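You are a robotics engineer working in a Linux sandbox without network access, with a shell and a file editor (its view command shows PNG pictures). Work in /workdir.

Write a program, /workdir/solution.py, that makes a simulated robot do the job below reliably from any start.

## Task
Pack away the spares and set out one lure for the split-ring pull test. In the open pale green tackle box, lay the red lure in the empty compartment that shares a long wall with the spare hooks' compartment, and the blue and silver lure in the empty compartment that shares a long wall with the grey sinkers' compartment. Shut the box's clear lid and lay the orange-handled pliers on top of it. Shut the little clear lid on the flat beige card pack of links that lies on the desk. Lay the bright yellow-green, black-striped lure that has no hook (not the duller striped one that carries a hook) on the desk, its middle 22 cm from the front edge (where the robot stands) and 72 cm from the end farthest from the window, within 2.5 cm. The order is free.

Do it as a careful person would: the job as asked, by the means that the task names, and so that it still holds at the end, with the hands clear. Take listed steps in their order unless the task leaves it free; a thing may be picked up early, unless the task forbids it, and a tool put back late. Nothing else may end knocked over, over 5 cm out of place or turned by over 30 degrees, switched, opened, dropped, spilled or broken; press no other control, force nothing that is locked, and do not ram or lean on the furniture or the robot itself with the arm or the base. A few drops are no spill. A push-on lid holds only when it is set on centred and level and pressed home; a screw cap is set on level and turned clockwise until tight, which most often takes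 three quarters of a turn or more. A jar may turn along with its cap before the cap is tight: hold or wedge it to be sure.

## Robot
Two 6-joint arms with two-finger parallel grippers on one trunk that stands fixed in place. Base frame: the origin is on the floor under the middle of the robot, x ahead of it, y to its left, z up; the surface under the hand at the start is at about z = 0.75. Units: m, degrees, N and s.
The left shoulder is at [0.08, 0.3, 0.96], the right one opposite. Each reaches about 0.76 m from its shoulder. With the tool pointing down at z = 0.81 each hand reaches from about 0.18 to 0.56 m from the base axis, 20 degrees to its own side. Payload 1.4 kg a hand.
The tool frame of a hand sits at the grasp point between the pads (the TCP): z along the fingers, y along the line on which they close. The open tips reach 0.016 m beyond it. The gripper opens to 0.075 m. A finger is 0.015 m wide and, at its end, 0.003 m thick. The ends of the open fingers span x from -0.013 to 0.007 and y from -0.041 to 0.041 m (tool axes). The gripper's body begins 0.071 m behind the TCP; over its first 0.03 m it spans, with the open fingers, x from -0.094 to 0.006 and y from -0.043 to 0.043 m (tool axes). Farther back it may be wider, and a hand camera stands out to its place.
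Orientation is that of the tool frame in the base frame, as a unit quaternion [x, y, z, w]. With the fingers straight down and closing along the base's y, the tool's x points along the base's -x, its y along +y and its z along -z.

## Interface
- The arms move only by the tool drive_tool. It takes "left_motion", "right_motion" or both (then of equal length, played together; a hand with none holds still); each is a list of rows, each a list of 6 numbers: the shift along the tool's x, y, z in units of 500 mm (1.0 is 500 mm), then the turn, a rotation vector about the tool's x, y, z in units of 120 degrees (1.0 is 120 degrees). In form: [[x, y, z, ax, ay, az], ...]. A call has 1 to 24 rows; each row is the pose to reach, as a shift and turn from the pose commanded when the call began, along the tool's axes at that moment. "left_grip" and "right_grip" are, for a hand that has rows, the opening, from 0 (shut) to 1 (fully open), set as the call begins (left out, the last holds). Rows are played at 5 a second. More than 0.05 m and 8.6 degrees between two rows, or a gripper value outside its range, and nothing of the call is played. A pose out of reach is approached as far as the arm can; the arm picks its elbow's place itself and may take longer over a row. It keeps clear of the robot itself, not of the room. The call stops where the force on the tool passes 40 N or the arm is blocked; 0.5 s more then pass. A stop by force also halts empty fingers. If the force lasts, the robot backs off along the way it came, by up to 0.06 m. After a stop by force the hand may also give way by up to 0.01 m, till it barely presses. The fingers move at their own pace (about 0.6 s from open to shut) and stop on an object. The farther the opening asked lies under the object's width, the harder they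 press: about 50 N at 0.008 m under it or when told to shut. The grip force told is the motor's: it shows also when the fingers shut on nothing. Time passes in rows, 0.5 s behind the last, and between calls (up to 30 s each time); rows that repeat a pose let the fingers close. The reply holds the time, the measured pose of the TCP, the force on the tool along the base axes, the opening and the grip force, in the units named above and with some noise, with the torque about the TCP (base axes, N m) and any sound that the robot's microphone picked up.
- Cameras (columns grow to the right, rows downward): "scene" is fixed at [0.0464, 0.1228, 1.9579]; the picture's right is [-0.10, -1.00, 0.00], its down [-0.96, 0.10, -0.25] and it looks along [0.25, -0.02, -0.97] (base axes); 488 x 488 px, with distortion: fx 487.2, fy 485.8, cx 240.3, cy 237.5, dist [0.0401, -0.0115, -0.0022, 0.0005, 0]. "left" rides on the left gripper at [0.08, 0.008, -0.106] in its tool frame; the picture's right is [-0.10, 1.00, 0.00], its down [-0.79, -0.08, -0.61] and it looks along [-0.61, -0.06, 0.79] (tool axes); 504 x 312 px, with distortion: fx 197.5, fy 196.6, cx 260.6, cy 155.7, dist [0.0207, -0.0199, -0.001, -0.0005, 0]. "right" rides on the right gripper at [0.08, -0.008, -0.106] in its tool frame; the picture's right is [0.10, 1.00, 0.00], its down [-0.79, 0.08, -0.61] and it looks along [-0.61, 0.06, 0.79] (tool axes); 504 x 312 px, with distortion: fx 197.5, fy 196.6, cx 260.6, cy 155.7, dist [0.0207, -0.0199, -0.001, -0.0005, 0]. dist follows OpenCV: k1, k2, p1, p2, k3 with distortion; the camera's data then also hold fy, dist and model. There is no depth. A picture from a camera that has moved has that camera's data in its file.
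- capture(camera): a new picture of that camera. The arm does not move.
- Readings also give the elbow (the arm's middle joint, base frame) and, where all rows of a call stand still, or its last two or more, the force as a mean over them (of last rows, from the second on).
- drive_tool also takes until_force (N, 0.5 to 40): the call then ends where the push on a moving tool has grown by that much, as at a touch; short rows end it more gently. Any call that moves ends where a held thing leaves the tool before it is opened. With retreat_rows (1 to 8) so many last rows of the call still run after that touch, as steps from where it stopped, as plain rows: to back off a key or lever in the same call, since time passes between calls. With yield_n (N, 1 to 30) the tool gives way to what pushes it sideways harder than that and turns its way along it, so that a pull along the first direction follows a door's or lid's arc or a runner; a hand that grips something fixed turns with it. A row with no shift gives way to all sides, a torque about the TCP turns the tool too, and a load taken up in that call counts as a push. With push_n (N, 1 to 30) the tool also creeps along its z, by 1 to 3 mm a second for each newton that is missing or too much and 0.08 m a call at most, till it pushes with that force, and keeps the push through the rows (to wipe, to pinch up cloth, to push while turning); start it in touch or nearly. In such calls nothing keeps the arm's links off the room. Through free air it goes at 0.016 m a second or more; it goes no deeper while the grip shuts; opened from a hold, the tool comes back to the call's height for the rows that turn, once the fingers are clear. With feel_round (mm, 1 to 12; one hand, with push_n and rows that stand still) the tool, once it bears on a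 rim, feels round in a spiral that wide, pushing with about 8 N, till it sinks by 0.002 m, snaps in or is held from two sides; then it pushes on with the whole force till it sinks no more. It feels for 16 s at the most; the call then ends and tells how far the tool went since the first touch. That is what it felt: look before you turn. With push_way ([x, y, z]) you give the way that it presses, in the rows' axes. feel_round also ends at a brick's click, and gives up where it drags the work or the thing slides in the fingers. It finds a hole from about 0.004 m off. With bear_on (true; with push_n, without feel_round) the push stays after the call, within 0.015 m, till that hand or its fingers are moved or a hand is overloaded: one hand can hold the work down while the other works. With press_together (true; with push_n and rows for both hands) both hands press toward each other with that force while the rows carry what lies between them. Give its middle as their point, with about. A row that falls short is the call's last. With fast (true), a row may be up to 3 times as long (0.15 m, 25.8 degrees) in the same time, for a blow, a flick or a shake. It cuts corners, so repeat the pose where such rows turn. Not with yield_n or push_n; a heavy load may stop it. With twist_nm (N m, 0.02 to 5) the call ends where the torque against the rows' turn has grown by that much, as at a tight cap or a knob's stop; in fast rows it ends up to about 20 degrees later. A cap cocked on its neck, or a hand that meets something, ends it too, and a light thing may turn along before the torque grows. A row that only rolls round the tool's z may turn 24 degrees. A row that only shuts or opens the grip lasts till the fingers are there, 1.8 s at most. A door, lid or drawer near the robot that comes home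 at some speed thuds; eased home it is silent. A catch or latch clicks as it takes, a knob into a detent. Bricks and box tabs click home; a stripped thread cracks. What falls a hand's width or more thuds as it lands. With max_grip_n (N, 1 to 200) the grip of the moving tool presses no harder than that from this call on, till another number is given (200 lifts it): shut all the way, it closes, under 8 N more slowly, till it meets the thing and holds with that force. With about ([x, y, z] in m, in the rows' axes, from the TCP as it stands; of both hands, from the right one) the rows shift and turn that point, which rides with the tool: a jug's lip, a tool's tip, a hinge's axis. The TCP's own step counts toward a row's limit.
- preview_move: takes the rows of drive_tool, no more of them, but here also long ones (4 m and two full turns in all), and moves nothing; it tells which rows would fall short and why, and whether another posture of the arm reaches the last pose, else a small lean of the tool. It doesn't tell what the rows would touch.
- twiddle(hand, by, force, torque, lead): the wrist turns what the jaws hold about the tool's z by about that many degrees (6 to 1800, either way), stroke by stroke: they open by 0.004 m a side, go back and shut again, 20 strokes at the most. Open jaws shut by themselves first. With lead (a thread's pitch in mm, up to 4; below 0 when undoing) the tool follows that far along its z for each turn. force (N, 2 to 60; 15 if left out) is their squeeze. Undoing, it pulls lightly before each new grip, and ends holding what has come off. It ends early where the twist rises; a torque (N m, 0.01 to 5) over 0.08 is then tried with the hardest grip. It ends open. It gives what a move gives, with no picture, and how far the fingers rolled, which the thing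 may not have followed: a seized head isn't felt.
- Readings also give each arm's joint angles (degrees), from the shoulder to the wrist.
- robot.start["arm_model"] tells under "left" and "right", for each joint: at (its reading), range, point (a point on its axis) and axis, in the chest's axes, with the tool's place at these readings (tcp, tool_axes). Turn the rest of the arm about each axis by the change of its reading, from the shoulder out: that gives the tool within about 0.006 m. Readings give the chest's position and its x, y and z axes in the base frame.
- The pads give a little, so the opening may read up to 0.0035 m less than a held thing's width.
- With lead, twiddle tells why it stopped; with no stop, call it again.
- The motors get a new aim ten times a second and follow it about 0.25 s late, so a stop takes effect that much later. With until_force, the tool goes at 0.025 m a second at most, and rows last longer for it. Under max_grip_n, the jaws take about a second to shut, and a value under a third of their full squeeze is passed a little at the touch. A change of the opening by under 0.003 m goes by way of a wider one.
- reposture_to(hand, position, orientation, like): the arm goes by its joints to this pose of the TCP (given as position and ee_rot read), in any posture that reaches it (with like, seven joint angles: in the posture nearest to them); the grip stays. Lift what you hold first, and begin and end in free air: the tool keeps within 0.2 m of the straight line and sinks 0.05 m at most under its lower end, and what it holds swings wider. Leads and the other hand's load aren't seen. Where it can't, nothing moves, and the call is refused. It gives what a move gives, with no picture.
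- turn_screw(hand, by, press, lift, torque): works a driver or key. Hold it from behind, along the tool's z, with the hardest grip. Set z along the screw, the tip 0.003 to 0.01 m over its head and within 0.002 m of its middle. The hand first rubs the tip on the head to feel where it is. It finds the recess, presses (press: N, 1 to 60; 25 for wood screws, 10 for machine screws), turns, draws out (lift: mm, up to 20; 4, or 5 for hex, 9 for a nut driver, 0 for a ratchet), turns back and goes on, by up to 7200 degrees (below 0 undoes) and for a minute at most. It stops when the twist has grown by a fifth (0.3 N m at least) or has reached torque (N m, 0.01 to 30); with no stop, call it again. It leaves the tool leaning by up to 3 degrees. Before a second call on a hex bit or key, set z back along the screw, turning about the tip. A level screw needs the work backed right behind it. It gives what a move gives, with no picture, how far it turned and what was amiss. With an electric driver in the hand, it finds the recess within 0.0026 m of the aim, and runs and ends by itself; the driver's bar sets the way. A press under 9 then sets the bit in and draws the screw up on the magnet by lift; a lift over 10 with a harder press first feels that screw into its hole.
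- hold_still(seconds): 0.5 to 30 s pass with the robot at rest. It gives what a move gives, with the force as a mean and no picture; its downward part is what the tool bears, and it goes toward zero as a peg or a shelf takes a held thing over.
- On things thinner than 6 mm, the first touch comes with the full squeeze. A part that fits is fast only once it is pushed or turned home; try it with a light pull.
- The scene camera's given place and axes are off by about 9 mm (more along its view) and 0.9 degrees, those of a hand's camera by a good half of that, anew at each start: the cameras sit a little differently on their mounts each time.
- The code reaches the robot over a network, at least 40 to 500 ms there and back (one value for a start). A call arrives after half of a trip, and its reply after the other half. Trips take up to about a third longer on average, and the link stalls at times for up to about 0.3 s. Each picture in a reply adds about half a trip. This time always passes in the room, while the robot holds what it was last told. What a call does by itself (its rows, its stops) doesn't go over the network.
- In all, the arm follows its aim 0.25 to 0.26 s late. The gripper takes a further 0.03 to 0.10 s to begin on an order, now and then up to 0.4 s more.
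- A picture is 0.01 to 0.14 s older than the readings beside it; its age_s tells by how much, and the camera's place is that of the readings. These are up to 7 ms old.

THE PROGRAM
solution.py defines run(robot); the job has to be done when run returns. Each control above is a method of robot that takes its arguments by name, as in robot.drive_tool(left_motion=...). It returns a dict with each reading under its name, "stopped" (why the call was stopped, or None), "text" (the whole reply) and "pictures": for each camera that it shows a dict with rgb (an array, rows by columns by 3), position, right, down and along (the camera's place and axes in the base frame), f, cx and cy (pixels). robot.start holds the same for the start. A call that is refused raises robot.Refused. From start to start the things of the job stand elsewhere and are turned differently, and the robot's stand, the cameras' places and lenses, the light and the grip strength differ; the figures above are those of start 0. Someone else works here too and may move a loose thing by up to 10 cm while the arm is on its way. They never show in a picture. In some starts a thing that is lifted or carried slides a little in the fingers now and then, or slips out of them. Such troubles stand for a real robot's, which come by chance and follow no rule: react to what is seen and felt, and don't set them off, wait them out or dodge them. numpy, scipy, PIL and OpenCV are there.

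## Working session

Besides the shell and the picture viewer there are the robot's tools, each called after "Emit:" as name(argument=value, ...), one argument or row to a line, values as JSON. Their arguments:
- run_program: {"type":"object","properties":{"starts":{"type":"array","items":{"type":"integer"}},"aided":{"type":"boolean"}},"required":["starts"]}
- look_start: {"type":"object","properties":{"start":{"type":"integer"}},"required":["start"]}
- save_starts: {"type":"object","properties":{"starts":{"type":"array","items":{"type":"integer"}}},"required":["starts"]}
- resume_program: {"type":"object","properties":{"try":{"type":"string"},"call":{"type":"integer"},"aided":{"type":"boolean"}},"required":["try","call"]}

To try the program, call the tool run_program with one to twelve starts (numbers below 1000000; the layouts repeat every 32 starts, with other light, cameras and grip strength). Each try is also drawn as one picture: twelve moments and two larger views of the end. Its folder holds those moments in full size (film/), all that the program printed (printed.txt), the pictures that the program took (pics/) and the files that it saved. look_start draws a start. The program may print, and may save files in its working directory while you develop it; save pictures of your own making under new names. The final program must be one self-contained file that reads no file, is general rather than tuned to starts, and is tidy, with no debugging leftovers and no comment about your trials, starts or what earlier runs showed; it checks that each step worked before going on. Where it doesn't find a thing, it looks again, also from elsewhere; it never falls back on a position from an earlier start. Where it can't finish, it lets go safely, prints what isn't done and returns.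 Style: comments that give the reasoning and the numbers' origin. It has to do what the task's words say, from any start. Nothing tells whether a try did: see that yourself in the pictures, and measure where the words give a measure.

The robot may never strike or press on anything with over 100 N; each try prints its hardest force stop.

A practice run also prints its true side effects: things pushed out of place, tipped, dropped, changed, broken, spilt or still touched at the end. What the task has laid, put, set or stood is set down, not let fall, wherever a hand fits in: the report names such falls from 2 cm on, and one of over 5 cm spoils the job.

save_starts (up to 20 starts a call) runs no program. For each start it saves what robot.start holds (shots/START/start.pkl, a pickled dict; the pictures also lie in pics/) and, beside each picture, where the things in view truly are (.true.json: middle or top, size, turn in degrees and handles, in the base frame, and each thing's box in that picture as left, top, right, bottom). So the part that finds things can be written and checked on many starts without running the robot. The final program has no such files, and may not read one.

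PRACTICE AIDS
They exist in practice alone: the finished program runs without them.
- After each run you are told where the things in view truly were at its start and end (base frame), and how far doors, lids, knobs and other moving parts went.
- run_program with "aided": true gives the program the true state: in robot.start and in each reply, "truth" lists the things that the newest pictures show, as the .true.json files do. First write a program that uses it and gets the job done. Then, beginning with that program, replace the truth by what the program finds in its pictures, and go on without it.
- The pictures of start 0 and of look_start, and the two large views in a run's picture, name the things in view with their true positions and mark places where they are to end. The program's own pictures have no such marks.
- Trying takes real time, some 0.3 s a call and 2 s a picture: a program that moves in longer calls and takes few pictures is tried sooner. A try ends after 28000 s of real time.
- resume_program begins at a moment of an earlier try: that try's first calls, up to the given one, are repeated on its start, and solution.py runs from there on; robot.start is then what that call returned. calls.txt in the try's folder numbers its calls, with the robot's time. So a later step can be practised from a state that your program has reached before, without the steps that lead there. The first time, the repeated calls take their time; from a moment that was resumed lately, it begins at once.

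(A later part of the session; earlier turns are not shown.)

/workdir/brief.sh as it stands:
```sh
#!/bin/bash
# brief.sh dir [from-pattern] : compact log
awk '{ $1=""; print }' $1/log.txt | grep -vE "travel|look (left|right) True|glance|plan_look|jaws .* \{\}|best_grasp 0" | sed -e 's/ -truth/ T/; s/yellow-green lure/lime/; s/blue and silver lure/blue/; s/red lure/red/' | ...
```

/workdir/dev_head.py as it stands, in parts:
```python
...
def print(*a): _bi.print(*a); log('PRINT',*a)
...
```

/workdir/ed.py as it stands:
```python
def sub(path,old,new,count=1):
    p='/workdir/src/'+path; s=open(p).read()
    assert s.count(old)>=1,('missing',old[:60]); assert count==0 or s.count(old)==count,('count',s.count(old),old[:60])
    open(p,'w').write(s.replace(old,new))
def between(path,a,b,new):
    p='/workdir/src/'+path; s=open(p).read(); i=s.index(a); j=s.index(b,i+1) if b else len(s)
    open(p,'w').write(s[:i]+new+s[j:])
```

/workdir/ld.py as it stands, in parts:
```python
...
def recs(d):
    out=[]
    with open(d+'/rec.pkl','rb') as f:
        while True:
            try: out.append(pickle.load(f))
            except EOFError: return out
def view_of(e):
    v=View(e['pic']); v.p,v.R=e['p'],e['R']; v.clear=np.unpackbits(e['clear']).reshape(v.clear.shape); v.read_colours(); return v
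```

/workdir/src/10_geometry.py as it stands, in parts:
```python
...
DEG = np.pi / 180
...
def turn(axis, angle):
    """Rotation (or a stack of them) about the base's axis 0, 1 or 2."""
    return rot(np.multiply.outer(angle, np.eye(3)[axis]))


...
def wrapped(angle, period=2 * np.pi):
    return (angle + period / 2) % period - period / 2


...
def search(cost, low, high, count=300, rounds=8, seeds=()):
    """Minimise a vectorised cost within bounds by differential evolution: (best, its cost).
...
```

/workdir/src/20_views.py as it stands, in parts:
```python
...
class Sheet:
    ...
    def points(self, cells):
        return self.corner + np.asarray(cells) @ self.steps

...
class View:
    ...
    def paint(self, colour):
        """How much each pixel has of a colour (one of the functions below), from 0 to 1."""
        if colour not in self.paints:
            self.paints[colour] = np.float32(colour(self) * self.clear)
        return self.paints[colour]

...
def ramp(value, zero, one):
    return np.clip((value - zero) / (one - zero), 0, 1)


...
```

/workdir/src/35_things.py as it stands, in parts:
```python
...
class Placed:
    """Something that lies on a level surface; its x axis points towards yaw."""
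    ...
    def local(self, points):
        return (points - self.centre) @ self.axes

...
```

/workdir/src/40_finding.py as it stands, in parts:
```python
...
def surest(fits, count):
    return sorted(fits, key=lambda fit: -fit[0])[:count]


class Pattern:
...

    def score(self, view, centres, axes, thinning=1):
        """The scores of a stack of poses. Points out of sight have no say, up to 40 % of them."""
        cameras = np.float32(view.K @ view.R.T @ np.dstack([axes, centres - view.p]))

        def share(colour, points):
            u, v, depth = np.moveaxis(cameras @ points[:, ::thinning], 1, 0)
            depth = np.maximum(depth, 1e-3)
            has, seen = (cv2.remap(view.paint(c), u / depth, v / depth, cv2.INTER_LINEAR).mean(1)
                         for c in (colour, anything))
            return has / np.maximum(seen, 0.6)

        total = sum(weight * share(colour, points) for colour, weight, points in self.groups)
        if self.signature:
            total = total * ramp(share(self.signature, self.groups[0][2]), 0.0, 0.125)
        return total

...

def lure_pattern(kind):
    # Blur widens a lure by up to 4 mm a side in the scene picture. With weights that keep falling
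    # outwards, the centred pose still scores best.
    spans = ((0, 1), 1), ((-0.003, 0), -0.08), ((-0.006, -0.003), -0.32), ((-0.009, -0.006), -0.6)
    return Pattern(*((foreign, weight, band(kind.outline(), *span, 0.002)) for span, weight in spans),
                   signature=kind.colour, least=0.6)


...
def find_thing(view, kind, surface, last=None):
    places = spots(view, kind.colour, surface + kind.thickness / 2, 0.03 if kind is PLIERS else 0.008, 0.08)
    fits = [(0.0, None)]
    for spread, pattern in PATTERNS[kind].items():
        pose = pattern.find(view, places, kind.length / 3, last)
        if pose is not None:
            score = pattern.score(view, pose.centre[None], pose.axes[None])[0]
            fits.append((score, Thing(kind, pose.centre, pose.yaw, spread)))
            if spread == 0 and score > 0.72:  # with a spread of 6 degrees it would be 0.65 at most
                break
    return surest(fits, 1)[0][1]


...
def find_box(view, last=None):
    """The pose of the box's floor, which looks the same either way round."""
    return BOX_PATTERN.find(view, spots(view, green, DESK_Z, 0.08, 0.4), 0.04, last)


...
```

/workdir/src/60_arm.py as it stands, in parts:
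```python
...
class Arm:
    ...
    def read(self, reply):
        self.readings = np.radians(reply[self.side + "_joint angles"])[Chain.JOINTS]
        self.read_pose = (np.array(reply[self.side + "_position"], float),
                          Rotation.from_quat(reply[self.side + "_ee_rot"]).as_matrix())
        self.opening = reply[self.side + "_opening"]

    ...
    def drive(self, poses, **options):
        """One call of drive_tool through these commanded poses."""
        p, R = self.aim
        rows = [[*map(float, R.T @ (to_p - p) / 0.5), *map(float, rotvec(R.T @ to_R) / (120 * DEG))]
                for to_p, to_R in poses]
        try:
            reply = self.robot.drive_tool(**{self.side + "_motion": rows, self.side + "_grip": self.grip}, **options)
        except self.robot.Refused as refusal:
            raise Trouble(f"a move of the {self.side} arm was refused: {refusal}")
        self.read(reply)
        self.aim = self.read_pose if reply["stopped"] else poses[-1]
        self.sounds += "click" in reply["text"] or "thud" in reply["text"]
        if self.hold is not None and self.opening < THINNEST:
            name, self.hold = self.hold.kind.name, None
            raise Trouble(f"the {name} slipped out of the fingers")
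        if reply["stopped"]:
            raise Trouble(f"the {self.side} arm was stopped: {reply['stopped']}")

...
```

```bash
cd /workdir && cat src/10_geometry.py src/35_things.py
```

```text
import contextlib
import itertools

import cv2
import numpy as np
from scipy.spatial.transform import Rotation

# All lengths are in metres and all angles in radians; DEG turns degrees into radians.
DEG = np.pi / 180
UP = np.array([0.0, 0.0, 1.0])
DESK_Z = 0.75                           # from the task; the calibration takes up what it is off by
TOOL_DOWN = np.diag([-1.0, 1.0, -1.0])  # the tool's axes with the fingers straight down
TIP_Z = 0.016                           # the fingertips reach this far beyond the TCP
FULL_OPENING = 0.075


class Trouble(Exception):
    """A step could not be done as planned."""


# ---------------------------------------------------------------------------------------------
# Geometry
# ---------------------------------------------------------------------------------------------

def rot(vector):
    return Rotation.from_rotvec(np.reshape(vector, (-1, 3))).as_matrix().reshape(np.shape(vector) + (3,))


def rotvec(matrix):
    """The rotation vector of a turn, or a stack of turns, of less than 180 degrees."""
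    sine = (matrix - transposed(matrix))[..., [2, 0, 1], [1, 2, 0]] / 2
    size = np.linalg.norm(sine, axis=-1, keepdims=True) + 1e-12
    return sine / size * np.arctan2(size, (np.trace(matrix, 0, -2, -1)[..., None] - 1) / 2)


def turn(axis, angle):
    """Rotation (or a stack of them) about the base's axis 0, 1 or 2."""
    return rot(np.multiply.outer(angle, np.eye(3)[axis]))


def apply(matrix, vector):
    return (matrix @ np.asarray(vector, float)[..., None])[..., 0]


def transposed(matrix):
    return np.swapaxes(matrix, -1, -2)


def nearest_rotation(matrix):
    u, _, vt = np.linalg.svd(matrix)
    return u @ vt


def wrapped(angle, period=2 * np.pi):
    return (angle + period / 2) % period - period / 2


def tool_axes(yaw, pitch=0.0, roll=0.0):
    """Fingers down and the camera looking towards yaw; pitch swings the fingertips that way,
    roll swings them to the left of it."""
    return turn(2, yaw) @ turn(0, roll) @ turn(1, -np.asarray(pitch)) @ TOOL_DOWN


def search(cost, low, high, count=300, rounds=8, seeds=()):
    """Minimise a vectorised cost within bounds by differential evolution: (best, its cost).
    The costs here have several valleys (a hand can take a thing either way round), which a
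    gradient method would not leave."""
    random = np.random.default_rng(0)
    low, high = np.asarray(low, float), np.asarray(high, float)
    tries = np.vstack([random.uniform(low, high, (2 * count, len(low))), *seeds])
    costs = cost(tries)
    for left in range(rounds, 0, -1):
        best = np.argsort(costs)[:6 + count * left // (6 * rounds)]
        a, b, c = tries[random.choice(best, (3, count))]
        noise = random.normal(size=a.shape) * (high - low) * 0.03 * left / rounds
        new = np.clip(a + 0.5 * (b - c) + noise, low, high)
        tries, costs = np.vstack([tries[best], new]), np.r_[costs[best], cost(new)]
    return tries[np.argmin(costs)], costs.min()


class Chain:
    """The kinematics of one arm, for one posture or a stack of them."""

    JOINTS = [0, 1, 3, 4, 5, 6]  # the third of the seven readings is no joint

    def __init__(self, model, chest):
        self.home = np.radians(model["at"])[self.JOINTS]
        self.low, self.high = np.radians(model["range"])[self.JOINTS].T + [[3 * DEG], [-3 * DEG]]
        # The elbow is straight at a reading of 14 degrees. Near that, a millimetre of reach
        # takes many degrees of it.
        self.low[2] = 32 * DEG
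        self.points = np.array(model["point"])[self.JOINTS] + chest
        axes = np.array(model["axis"])[self.JOINTS]
        self.axes = axes / np.linalg.norm(axes, axis=1, keepdims=True)
        self.crosses = [np.cross(np.eye(3), axis) for axis in self.axes]
        self.tcp = np.array(model["tcp"]) + chest
        self.tool = nearest_rotation(np.transpose(model["tool_axes"]))

    def forward(self, q):
        """TCP, tool axes, a point on each joint's axis, and these axes."""
        angles = np.asarray(q) - self.home
        R, shift, points, axes = np.eye(3), np.zeros(angles.shape[:-1] + (3,)), [], []
        for j, cross in enumerate(self.crosses):
            a = angles[..., j, None, None]
            point = R @ self.points[j] + shift
            R = R @ (np.eye(3) + np.sin(a) * cross + (1 - np.cos(a)) * (cross @ cross))
            shift = point - R @ self.points[j]
            points.append(point)
            axes.append(R @ self.axes[j])
        return R @ self.tcp + shift, R @ self.tool, np.stack(points, -2), np.stack(axes, -2)

    def inverse(self, p, R, near=None):
        """Joint angles within their ranges for a pose, and how far they miss it (a radian counts
        as 0.2 m, the hand's length)."""
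        p = np.broadcast_to(p, np.broadcast_shapes(np.shape(p), R.shape[:-1]))
        q = np.array(np.broadcast_to(self.home if near is None else near, p.shape[:-1] + (6,)))
        if near is None:
            away = p - self.points[0]
            q[..., 0] = np.arctan2(away[..., 1], away[..., 0]) * self.axes[0, 2]
            _, now, _, axes = self.forward(q)
            q[..., 5] += np.sum(rotvec(R @ transposed(now)) * axes[..., 5, :], -1)
        for _ in range(9):
            q = np.clip(q, self.low, self.high)
            at, now, points, axes = self.forward(q)
            miss = np.concatenate([p - at, 0.2 * rotvec(R @ transposed(now))], -1)
            J = np.concatenate([np.cross(axes, at[..., None, :] - points), 0.2 * axes], -1)
            step = np.linalg.solve(J @ transposed(J) + 1e-4 * np.eye(6), J @ miss[..., None])
            q = q + np.clip(step[..., 0], -0.5, 0.5)
        return np.clip(q, self.low, self.high), np.linalg.norm(miss, axis=-1)

    def strain(self, q):
        """0 with every joint 10 degrees or more from its ends, 1 for each one at an end."""
        room = np.minimum(q - self.low, self.high - q)
        return np.sum(np.clip(1 - room / (10 * DEG), 0, None) ** 2, -1)


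# ---------------------------------------------------------------------------------------------
# The things of the job: their shapes and measured sizes
# ---------------------------------------------------------------------------------------------

class Placed:
    """Something that lies on a level surface; its x axis points towards yaw."""

    def __init__(self, centre, yaw):
        self.centre, self.yaw = np.array(centre, float), float(yaw)
        self.axes = turn(2, yaw)

    def at(self, x, y, z=0.0):
        return self.centre + np.stack(np.broadcast_arrays(x, y, z), -1) @ self.axes.T

    def local(self, points):
        return (points - self.centre) @ self.axes

    def lies_as(self, other, shift, swing):
        return (np.linalg.norm(self.centre - other.centre) < shift
                and abs(wrapped(self.yaw - other.yaw)) < swing)


class Kind:
    """A sort of loose thing. Its outline is given in millimetres, by half widths at stations along
    its x axis, counted from the point where it is gripped: about where it balances."""

    def __init__(self, name, colour, stations, half_widths, middle, thickness, opening, squeeze):
        self.name, self.colour, self.squeeze = name, colour, squeeze
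        self.stations, self.half_widths = np.array(stations) / 1000, np.array(half_widths) / 1000
        self.middle, self.thickness, self.opening = middle / 1000, thickness / 1000, opening / 1000
        self.length = self.stations[-1] - self.stations[0]
        self.width = 2 * self.half_width(0.0)

    def half_width(self, x):
        return np.interp(x, self.stations, self.half_widths)

    def outline(self):
        side = np.c_[self.stations, self.half_widths]
        return np.vstack([side, side[::-1] * [1, -1]])

    def spheres(self):
        radius = self.thickness / 2
        x = np.linspace(self.stations[0] + radius, self.stations[-1] - radius, 7)
        y = np.maximum(self.half_width(x) - radius, 0)
        return np.c_[np.r_[x, x], np.r_[y, -y], np.zeros(14), np.full(14, radius)]


# As measured in close pictures. Lures run from head to tail, the pliers from the handles' ends to
# the jaws. The jaws open some 12 mm wider a side than the thing, and squeeze with so many newtons.
RED = Kind("red lure", crimson, [-26, -22, -16, -9, -2, 6, 16, 26, 35.5],
           [2, 6, 9.5, 11.3, 11.8, 11, 8.3, 4.8, 1.5], 6, 11, 52, 25)
BLUE = Kind("blue and silver lure", blue, [-28, -24, -17, -9, -2, 7, 18, 29, 39],
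            [2, 6.3, 10, 11.9, 12.4, 11.6, 8.7, 5, 1.5], 7, 11, 52, 25)
LIME = Kind("yellow-green lure", lime, [-25, -21, -15, -8, -2, 8, 20, 32, 42],
            [2, 5.5, 8, 9.4, 9.7, 8.6, 5.8, 3, 1], 1, 13, 46, 25)
PLIERS = Kind("pliers", orange, [-92, -55, -20, 0, 11, 30, 65, 84],
              [25.6, 28.6, 27, 25, 23, 13, 13, 7], -3, 16, 75, 50)
PLIERS_PIVOT = 0.042  # on their x axis


class Thing(Placed):
    """A loose thing; centre is its gripping point, at half its thickness. Spread is the angle by
    which the pliers lie open."""

    def __init__(self, kind, centre, yaw, spread=0.0):
        super().__init__(centre, yaw)
        self.kind, self.spread = kind, spread
        # Open pliers are gripped nearer their pivot, where they are no wider than 66 mm.
        self.grip_x = np.interp(spread / DEG, [8, 16, 26, 40], [0, 0.009, 0.02, 0.031])

    def middle(self):
        return self.at(self.kind.middle, 0)

    def block(self):
        width = 2 * self.kind.half_widths.max() + self.spread * (PLIERS_PIVOT - PLIERS.stations[0])
        return Block(self.middle(), self.axes, (self.kind.length, width, self.kind.thickness))


class Lid:
    """A lid on a hinge. The hinge runs along the x of axes; shut, the lid points along -y."""

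    def __init__(self, hinge, axes, length, width, angle):
        self.hinge, self.axes, self.length, self.width, self.angle = hinge, axes, length, width, angle

    def frame(self, angle):
        return self.axes @ turn(0, -np.asarray(angle))

    def point(self, angle, radius, aside=0.0, above=0.0):
        """A point at a radius from the hinge, aside from the lid's middle and above its outside."""
        return self.hinge + apply(self.frame(angle), np.stack(np.broadcast_arrays(aside, -radius, above), -1))

    def block(self, angle=None):
        angle = self.angle if angle is None else angle
        return Block(self.point(angle, self.length / 2), self.frame(angle), (self.width, self.length, 0.006))


class TackleBox(Placed):
    """Centre is on the desk. x runs along the hinge, y from the catch's side to the hinge's.
    A compartment is named by its signs of x and y."""

    SIZE = np.array([0.2, 0.14, 0.036])
    COMPARTMENT = np.array([0.094, 0.064])
    PITCH = np.array([0.049, 0.034])  # from the box's middle to a compartment's
    FLOOR, LID_TOP = 0.003, 0.04
    LID_LENGTH, CATCH_RADIUS, CATCH_DEPTH = 0.147, 0.1435, 0.008
    LID_STOP = 115 * DEG
    COMPARTMENTS = [(-1, -1), (1, -1), (-1, 1), (1, 1)]

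    def __init__(self, centre, yaw, lid_angle):
        super().__init__(centre, yaw)
        self.lid = Lid(self.at(0, 0.071, 0.037), self.axes, self.LID_LENGTH, self.SIZE[0], lid_angle)

    def compartment(self, signs):
        return self.at(*(self.PITCH * signs), self.FLOOR)

    def compartment_at(self, point):
        """The compartment over which a point lies, or None."""
        where = self.local(point)[:2]
        return tuple(np.where(where < 0, -1, 1)) if np.all(np.abs(where) < self.SIZE[:2] / 2) else None

    def corners(self):
        return self.at(*np.transpose(np.multiply(self.COMPARTMENTS, self.SIZE[:2] / 2)))

    def is_shut(self):
        return self.lid.angle < 10 * DEG

    def catch(self, angle):
        return self.lid.point(angle, self.CATCH_RADIUS, 0.0, -self.CATCH_DEPTH)

    def body(self, into=None):
        hollow = None
        if into is not None:
            hollow = Block(self.compartment(into), self.axes, (*self.COMPARTMENT, 1.0))
        return Block(self.at(0, 0, 0), self.axes, self.SIZE * [1, 1, 2], hollow)

    def blocks(self, into=None):
        catch = Block(self.catch(self.lid.angle), self.lid.frame(self.lid.angle), (0.03, 0.008, 0.02))
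        return [self.body(into), self.lid.block(), catch]


class LinkPack(Placed):
    """Centre is on the desk. y runs from the blister's end of the card to the printed end."""

    SIZE = np.array([0.064, 0.118, 0.009])
    OPEN = 115 * DEG  # the clear lid hardly shows; it stands about upright, and is sought from here

    def __init__(self, centre, yaw, lid_angle):
        super().__init__(centre, yaw)
        self.lid = Lid(self.at(-0.003, -0.014, 0.01), self.axes, 0.043, 0.05, lid_angle)

    def body(self):
        return Block(self.at(0, 0, 0), self.axes, self.SIZE * [1, 1, 2])

    def corners(self):
        return self.at(*np.transpose(rectangle((-1, 1), (-1, 1)) * self.SIZE[:2] / 2))

    def blocks(self):
        return [self.body(), self.lid.block(), self.lid.block(min(self.lid.angle, 90 * DEG))]
```

```bash
cd /workdir && cat > e1.py <<'EOF'
from ed import *
between('40_finding.py','    def score(self, view, centres','def lure_pattern','''    def score(self, view, centres, axes, thinning=1, sight=0.6):
        """The scores of a stack of poses. Points out of sight have no say, as long as the share
        in sight is no less than sight."""
        cameras = np.float32(view.K @ view.R.T @ np.dstack([axes, centres - view.p]))

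        def share(colour, points):
            u, v, depth = np.moveaxis(cameras @ points[:, ::thinning], 1, 0)
            depth = np.maximum(depth, 1e-3)
            has, seen = (cv2.remap(view.paint(c), u / depth, v / depth, cv2.INTER_LINEAR).mean(1)
                         for c in (colour, anything))
            return has / np.maximum(seen, sight)

        total = sum(weight * share(colour, points) for colour, weight, points in self.groups)
        if self.signature:
            total = total * ramp(share(self.signature, self.groups[0][2]), 0.0, 0.125)
        return total

    def rate(self, view, pose, sight=0.6):
        return self.score(view, pose.centre[None], pose.axes[None], 1, sight)[0]

    def fit(self, view, near, reach, swing, thinning=1, sight=0.6, pull=0.005):
        """The best pose on near's level, within reach and swing of it: (score, Placed). A slight
        pull towards near decides where the picture leaves the pose open."""
        def cost(changes):
            poses = near.centre + changes * [1, 1, 0], turn(2, near.yaw + changes[:, 2])
            return pull * np.sum((changes / limit) ** 2, 1) - self.score(view, *poses, thinning, sight)

        limit = np.array([reach, reach, swing])
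        best, least = search(cost, -limit, limit, 80, 7, [np.zeros(3)])
        return -least, Placed(near.centre + best * [1, 1, 0], near.yaw + best[2])

    def find(self, view, spots, reach, last=None):
        """The best pose near any of the spots, turned any way, or None."""
        rough = [self.fit(view, Placed(spot, yaw), reach, 50 * DEG, 3)
                 for spot in spots for yaw in np.arange(4) * 90 * DEG]
        fits = [self.fit(view, pose, reach / 4, 10 * DEG) for _, pose in surest(rough, 3)]
        pose = surest(fits + [(self.least, None)], 1)[0][1]
        if last is None:
            return pose
        # A part of a thing may fit in more than one way. So the last known pose has a head start,
        # and loses nothing by being mostly out of sight.
        own, near = self.fit(view, last, 0.008, 4 * DEG, sight=0.2, pull=0.02)
        if pose is None:  # glare may take a score down to 0.4, which will do where the thing lay before
            return near if self.rate(view, near) > 0.35 else None
        return near if own > self.rate(view, pose, 0.2) - 0.06 else pose


''')
sub('40_finding.py','score = pattern.score(view, pose.centre[None], pose.axes[None])[0]','score = pattern.rate(view, pose)')
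sub('60_arm.py','''        self.read(reply)
        self.aim = self.read_pose if reply["stopped"] else poses[-1]
''','''        self.read(reply)
        if reply["stopped"] and self.hold is not None:  # after a slip, the jaws need a second to shut
            self.read(self.robot.hold_still(seconds=1.5))
        self.aim = self.read_pose if reply["stopped"] else poses[-1]
''')
EOF
cp -r src src_old && python e1.py
cat > t17.py <<'EOF'
# tracking error old vs new on recorded hand views: last = scene estimate
import sys
ver=sys.argv[1]
exec(open('ld.py').read().replace('/workdir/src/','/workdir/%s/'%ver))
for d in sys.argv[2:]:
    last=None; out=[]
    for e in recs(d):
        v=view_of(e)
        if e['side']=='scene':
            last=find_box(v) or last
        elif last is not None and e['hold']:
            if np.linalg.norm((e['pose'][0]-last.centre)[:2])>0.12: continue
            b=find_box(v,last)
            out.append('%d:%s'%(e['call'],'None' if b is None else '(%.0f %.0f %.1f)'%(*(1000*last.local(b.centre)[:2]),wrapped(b.yaw-last.yaw,np.pi)/DEG)))
    print(d[5:],*out)
EOF
export OMP_NUM_THREADS=1; (python t17.py src_old runs/012_* runs/011_* > o1.txt &  python t17.py src runs/012_* runs/011_* > o2.txt; wait); cat o1.txt; echo; cat o2.txt
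```

```text
012_start10 38:(2 2 -0.0) 55:(-5 3 0.5) 86:(2 -1 -1.8)
012_start11 40:(-4 2 0.8) 59:(1 1 -0.7) 89:None
012_start12 38:(-4 -2 0.1) 57:(-3 -3 1.0) 91:(-8 0 -1.0) 93:(-16 -1 -0.3) 95:(-30 -1 0.8) 117:(8 0 -0.3)
012_start34 39:(-2 2 0.6) 61:(-5 4 0.8) 92:(-1 -1 0.4)
012_start4 37:(-3 1 -1.2) 59:(-9 2 0.1) 90:(1 -2 -0.7)
012_start9 37:(-2 3 -0.1) 59:(-6 3 0.6) 90:(2 3 0.2)
011_start3 40:(-2 1 -0.6) 57:(-7 2 0.1) 89:(-4 -2 -0.2)
011_start34 42:(2 -0 -0.8) 64:(7 -5 1.2)
011_start4 37:(4 -1 -0.9) 59:(8 -3 1.6)
011_start5 40:(-1 0 -0.1) 64:(-8 1 0.1) 94:(1 -1 -1.0)
011_start6 37:(-3 -0 -0.5) 59:(-7 1 -0.0) 88:None
011_start8 42:(-3 5 -1.9) 59:(-3 3 -2.1) 130:None

012_start10 38:(1 2 -0.1) 55:(-5 3 0.4) 86:(1 -1 -0.7)
012_start11 40:(-4 1 0.6) 59:(1 1 -0.7) 89:None
012_start12 38:(-4 -2 -0.0) 57:(-2 -4 0.2) 91:(-3 -1 0.4) 93:(-3 -1 0.5) 95:(-3 -2 0.1) 117:(-1 1 -0.1)
012_start34 39:(-2 2 0.5) 61:(-5 4 0.8) 92:(-0 -2 -0.3)
012_start4 37:(-2 1 -0.2) 59:(-9 1 0.1) 90:(2 -1 -0.6)
012_start9 37:(-2 3 0.2) 59:(-6 4 0.5) 90:(1 3 0.3)
011_start3 40:(-1 0 -0.0) 57:(-7 2 0.1) 89:(-4 -2 -0.2)
011_start34 42:(1 -0 0.5) 64:(7 -5 0.8)
011_start4 37:(3 -1 0.5) 59:(8 -3 1.5)
011_start5 40:(-1 -0 -0.1) 64:(-7 1 -0.0) 94:(4 -0 -0.7)
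011_start6 37:(-3 -0 -0.3) 59:(-7 1 -0.0) 88:None
011_start8 42:(-2 3 -0.1) 59:(-3 3 -2.1) 130:None
```

```bash
cd /workdir && for d in 012_start4 011_start6 012_start9; do ./brief.sh runs/$d | grep -v glide | sed -n '/pack_red/,/shut_box/p' | grep -E "box|spot|plan_lay|let_go"; echo; done; python ov.py runs/012_start4 box 37 59 >/dev/null
```

```text
 c28 t81 spot red (367.1 41.3 755.5) (125.3) T (-2.9 -0.7 -0.5) (1.3) 0.97
 c30 t84 spot red (367.1 41.0 755.5) (125.3) T (-2.9 -1.0 -0.5) (1.3) 0.97
 c35 t96 plan_laying 1.01 -0.6 (-1.7 8.1 -12.0) (-2.5 6.4) 0.5
 c37 t104 box ('(411.5 -174.3 750.0)', '(254.5)', '(95.0)', '0.78') T (-3.5 -1.3) (-0.5) 95.0
 c40 t111 let_go opening 30.0 (461.3 -131.4 774.8) [-4.1, -2.1, 2.5]
 c43 t115 spot red (465.1 -136.5 758.5) (-106.9) T (-2.9 0.5 -0.5) (2.1) 0.85
 c46 t131 box ('(412.3 -173.5 750.0)', '(255.2)', '(96.0)', '0.70') T (-3.7 -0.5) (0.2) 94.8
 c50 t146 spot blue (411.2 -354.7 755.5) (0.4) T (-3.8 -1.7 -0.5) (-2.6) 0.97
 c52 t149 spot blue (411.2 -355.0 755.5) (0.4) T (-3.8 -2.0 -0.5) (-2.6) 0.97
 c57 t160 plan_laying 0.66 -0.9 (8.8 18.1 -8.7) (2.6 2.6) 0.0
 c59 t166 box ('(409.8 -179.5 750.0)', '(255.7)', '(109.0)', '0.76') T (-6.2 -6.5) (0.7) 110.5
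 c62 t173 let_go opening 27.9 (430.4 -248.7 773.3) [-0.3, -0.2, 2.0]
 c65 t177 spot blue (432.7 -240.3 758.5) (85.2) T (-5.3 -2.3 -0.5) (-1.8) 0.88
 c65 t177 ===== shut_box

 c28 t74 spot red (359.4 31.0 755.5) (121.8) T (-4.6 -7.0 -0.5) (-0.2) 0.96
 c30 t78 spot red (359.3 32.1 755.5) (122.0) T (-4.7 -5.9 -0.5) (0.0) 0.96
 c35 t88 plan_laying 0.91 -0.3 (-0.0 -0.0 -11.3) (-2.0 5.9) 0.4
 c37 t95 box ('(441.3 -140.5 750.0)', '(268.4)', '(96.0)', '0.73') T (-7.7 -10.5) (-1.6) 95.0
 c40 t102 let_go opening 29.7 (480.8 -83.9 773.9) [-0.4, 0.0, 2.0]
 c43 t106 spot red (484.6 -88.8 758.5) (-89.4) T (-7.4 -11.8 -0.5) (-0.4) 0.82
 c46 t115 box ('(443.3 -142.5 750.0)', '(268.1)', '(96.0)', '0.76') T (-5.7 -12.5) (-1.9) 95.1
 c50 t125 spot blue (365.3 -308.2 755.5) (228.0) T (-13.7 -8.2 -0.5) (-0.0) 0.96
 c52 t128 spot blue (364.7 -309.5 755.5) (225.7) T (-14.3 -9.5 -0.5) (-2.3) 0.96
 c57 t139 plan_laying 0.92 -0.3 (-3.7 20.0 -7.9) (3.4 5.1) 0.6
 c59 t143 box ('(439.6 -144.2 750.0)', '(268.8)', '(109.0)', '0.82') T (-9.4 -14.2) (-1.2) 110.1
 c62 t150 let_go opening 28.2 (476.1 -193.0 776.1) [0.1, -0.5, 2.3]
 c65 t155 spot blue (480.4 -195.4 758.5) (-89.5) T (-10.6 -13.4 -0.5) (-4.5) 0.90
 c65 t155 ===== shut_box

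 c28 t89 spot red (413.4 70.2 755.5) (315.5) T (12.4 -3.8 -0.5) (-0.5) 0.90
 c30 t93 spot red (413.2 70.2 755.5) (315.5) T (12.2 -3.8 -0.5) (-0.5) 0.90
 c35 t104 plan_laying 0.51 -0.4 (0.3 -1.9 -14.5) (-0.9 7.9) 0.4
 c37 t112 box ('(461.8 -134.2 750.0)', '(270.6)', '(93.0)', '0.80') T (12.8 -4.2) (0.6) 95.0
 c40 t120 let_go opening 27.0 (498.9 -89.4 776.2) [-2.2, -0.5, 1.2]
 c43 t124 spot red (504.1 -87.6 758.5) (90.6) T (11.1 -5.6 -0.5) (-1.4) 0.92
 c46 t140 box ('(465.0 -136.7 750.0)', '(269.9)', '(94.0)', '0.85') T (14.0 -6.7) (-0.1) 94.5
 c50 t154 spot blue (424.1 -356.6 755.5) (150.6) T (10.1 -6.6 -0.5) (-0.4) 0.97
 c52 t158 spot blue (423.8 -357.4 755.5) (151.0) T (9.8 -7.4 -0.5) (-0.0) 0.97
 c57 t171 plan_laying 0.70 -0.7 (-6.0 21.4 -7.3) (-0.9 4.9) 0.7
 c59 t178 box ('(461.4 -138.3 750.0)', '(270.6)', '(109.0)', '0.78') T (10.4 -8.3) (0.6) 108.0
 c62 t186 let_go opening 27.8 (501.1 -181.7 775.7) [-0.3, 0.1, 1.2]
 c65 t190 spot blue (506.4 -183.8 758.5) (-92.5) T (10.4 -5.8 -0.5) (-0.5) 0.93
 c65 t190 ===== shut_box
```

View /workdir/v/a.png

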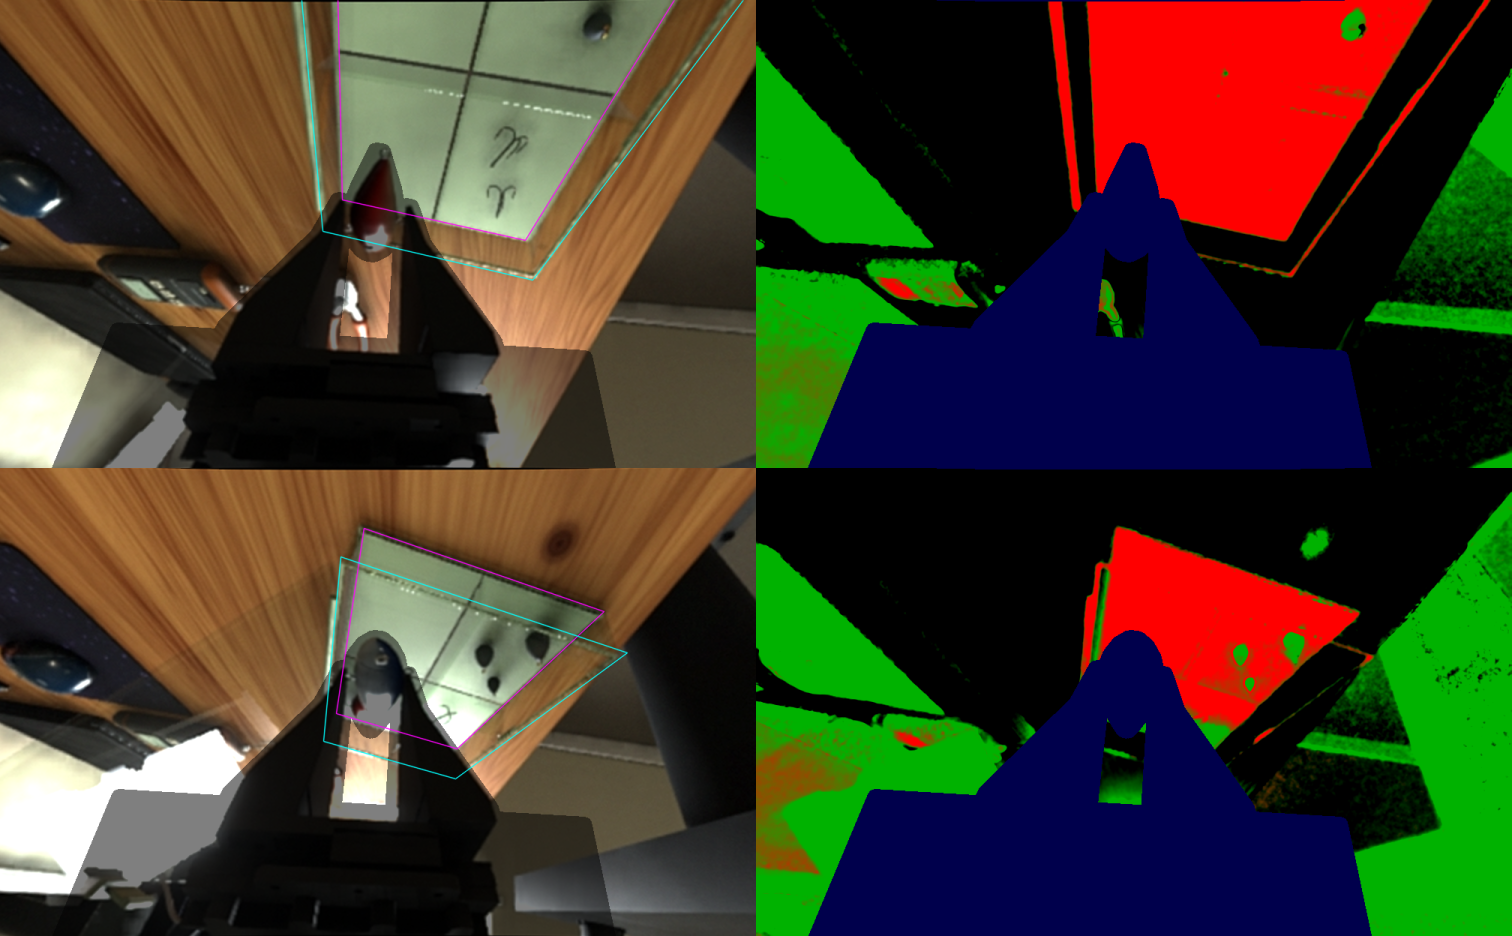

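```bash
cd /workdir && W=170 ./brief.sh runs/011_start4 | sed -n '/lay_pliers/,/recover/p' | head -30; grep -n "travel" runs/011_start4/log.txt | sed -n '20,40p' | cut -c1-150; ls runs/011_start4; grep -n -iE "someone|moved" runs/011_start4/*.txt | head
```

```text
 c77 t187 ===== lay_pliers
 c77 t187 best_grasp 1.01 ('left', '(75.0)', '-0.3', '(-1.8 -4.0)', '(0.0)')
 c77 t187 plan_move pliers left None
 c79 t195 spot pliers (543.9 70.4 758.0) (255.7) T (2.9 -2.6 0.0) (0.7) 0.79
 c80 t199 glide left (541.0 69.2 794.0) miss (-2.7 0.8 -8.5) (-0.0 0.8 0.5) F [1.0, 0.0, 2.4] o 75.2
 c81 t199 spot pliers None None
 c81 t199 PRINT Trouble: cannot see the pliers in the place expected.
 c81 t199 == recover
115: 263 c69  t169    travel right (568.6 -213.7 900.1) miss (-1.3 1.7 -3.0) (-0.1 0.7 0.1) o 0.0
124: 291 c76  t187    travel right (200.0 -580.0 1000.0) miss (-0.9 -0.3 3.2) (-0.3 -0.7 0.3) o 0.0
133: 303 c78  t195    travel left (540.7 71.6 824.0) miss (-0.7 1.9 -6.0) (-0.1 0.7 0.7) o 75.2
142: 320 c83  t207    travel left (200.0 580.0 1000.0) miss (-2.0 -0.3 0.0) (0.3 -0.2 -0.3) o 75.2
150: 328 c85  t211    travel right (392.3 -418.6 919.9) miss (2.0 2.7 -3.0) (0.8 0.2 -0.1) o 0.0
154: 333 c87  t215    travel right (420.8 -163.7 926.8) miss (-0.9 -0.2 -1.1) (-0.4 0.3 0.1) o 0.0
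158: 339 c89  t218    travel right (514.7 -283.5 937.0) miss (1.4 -1.7 -2.5) (0.6 -0.0 -0.8) o 0.0
161: 346 c91  t223    travel right (200.0 -580.0 1000.0) miss (-2.4 -0.8 0.7) (-0.7 -0.0 0.3) o 0.0
163: 351 c92  t227    travel left (431.9 152.4 935.6) miss (2.3 -2.0 -0.9) (-0.5 0.7 0.5) o 75.2
168: 360 c94  t232    travel left (540.5 135.1 822.9) miss (0.0 0.8 -5.7) (0.9 0.1 -0.4) o 75.2
179: 381 c101 t247    travel left (200.0 580.0 1000.0) miss (-0.2 -1.4 1.3) (-0.5 -0.3 -0.1) o 75.2
187: 394 c103 t254    travel left (536.8 137.7 822.9) miss (3.4 1.9 -1.8) (0.1 -0.3 0.4) o 75.2
198: 415 c110 t269    travel left (200.0 580.0 1000.0) miss (-1.4 -0.6 1.4) (-0.5 -0.6 -0.4) o 75.2
206: 425 c112 t276    travel left (531.9 141.1 823.0) miss (2.4 2.1 -4.5) (0.0 0.0 0.3) o 75.2
217: 443 c119 t291    travel left (200.0 580.0 1000.0) miss (0.4 0.3 1.3) (-0.3 -0.2 -0.3) o 75.2
225: 453 c121 t298    travel left (538.0 138.8 822.5) miss (3.0 -0.4 -5.8) (0.2 0.2 0.4) o 75.2
237: 473 c128 t313    travel left (200.0 580.0 1000.0) miss (0.1 0.1 1.1) (-0.2 -0.3 -0.2) o 75.2
244: 481 c130 t318    travel left (450.0 297.3 840.3) miss (0.6 1.2 -2.1) (-0.5 0.6 0.1) o 75.2
249: 491 c133 t324    travel left (412.9 248.2 789.0) miss (-3.8 4.4 -5.4) (0.5 0.8 0.2) o 0.1
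258: 515 c138 t339    travel left (200.0 580.0 1000.0) miss (-0.8 1.1 4.0) (0.2 -0.0 -0.3) o 0.1
calls.txt
film
film.png
log.txt
pics
printed.txt
rec.pkl
solution.py
```

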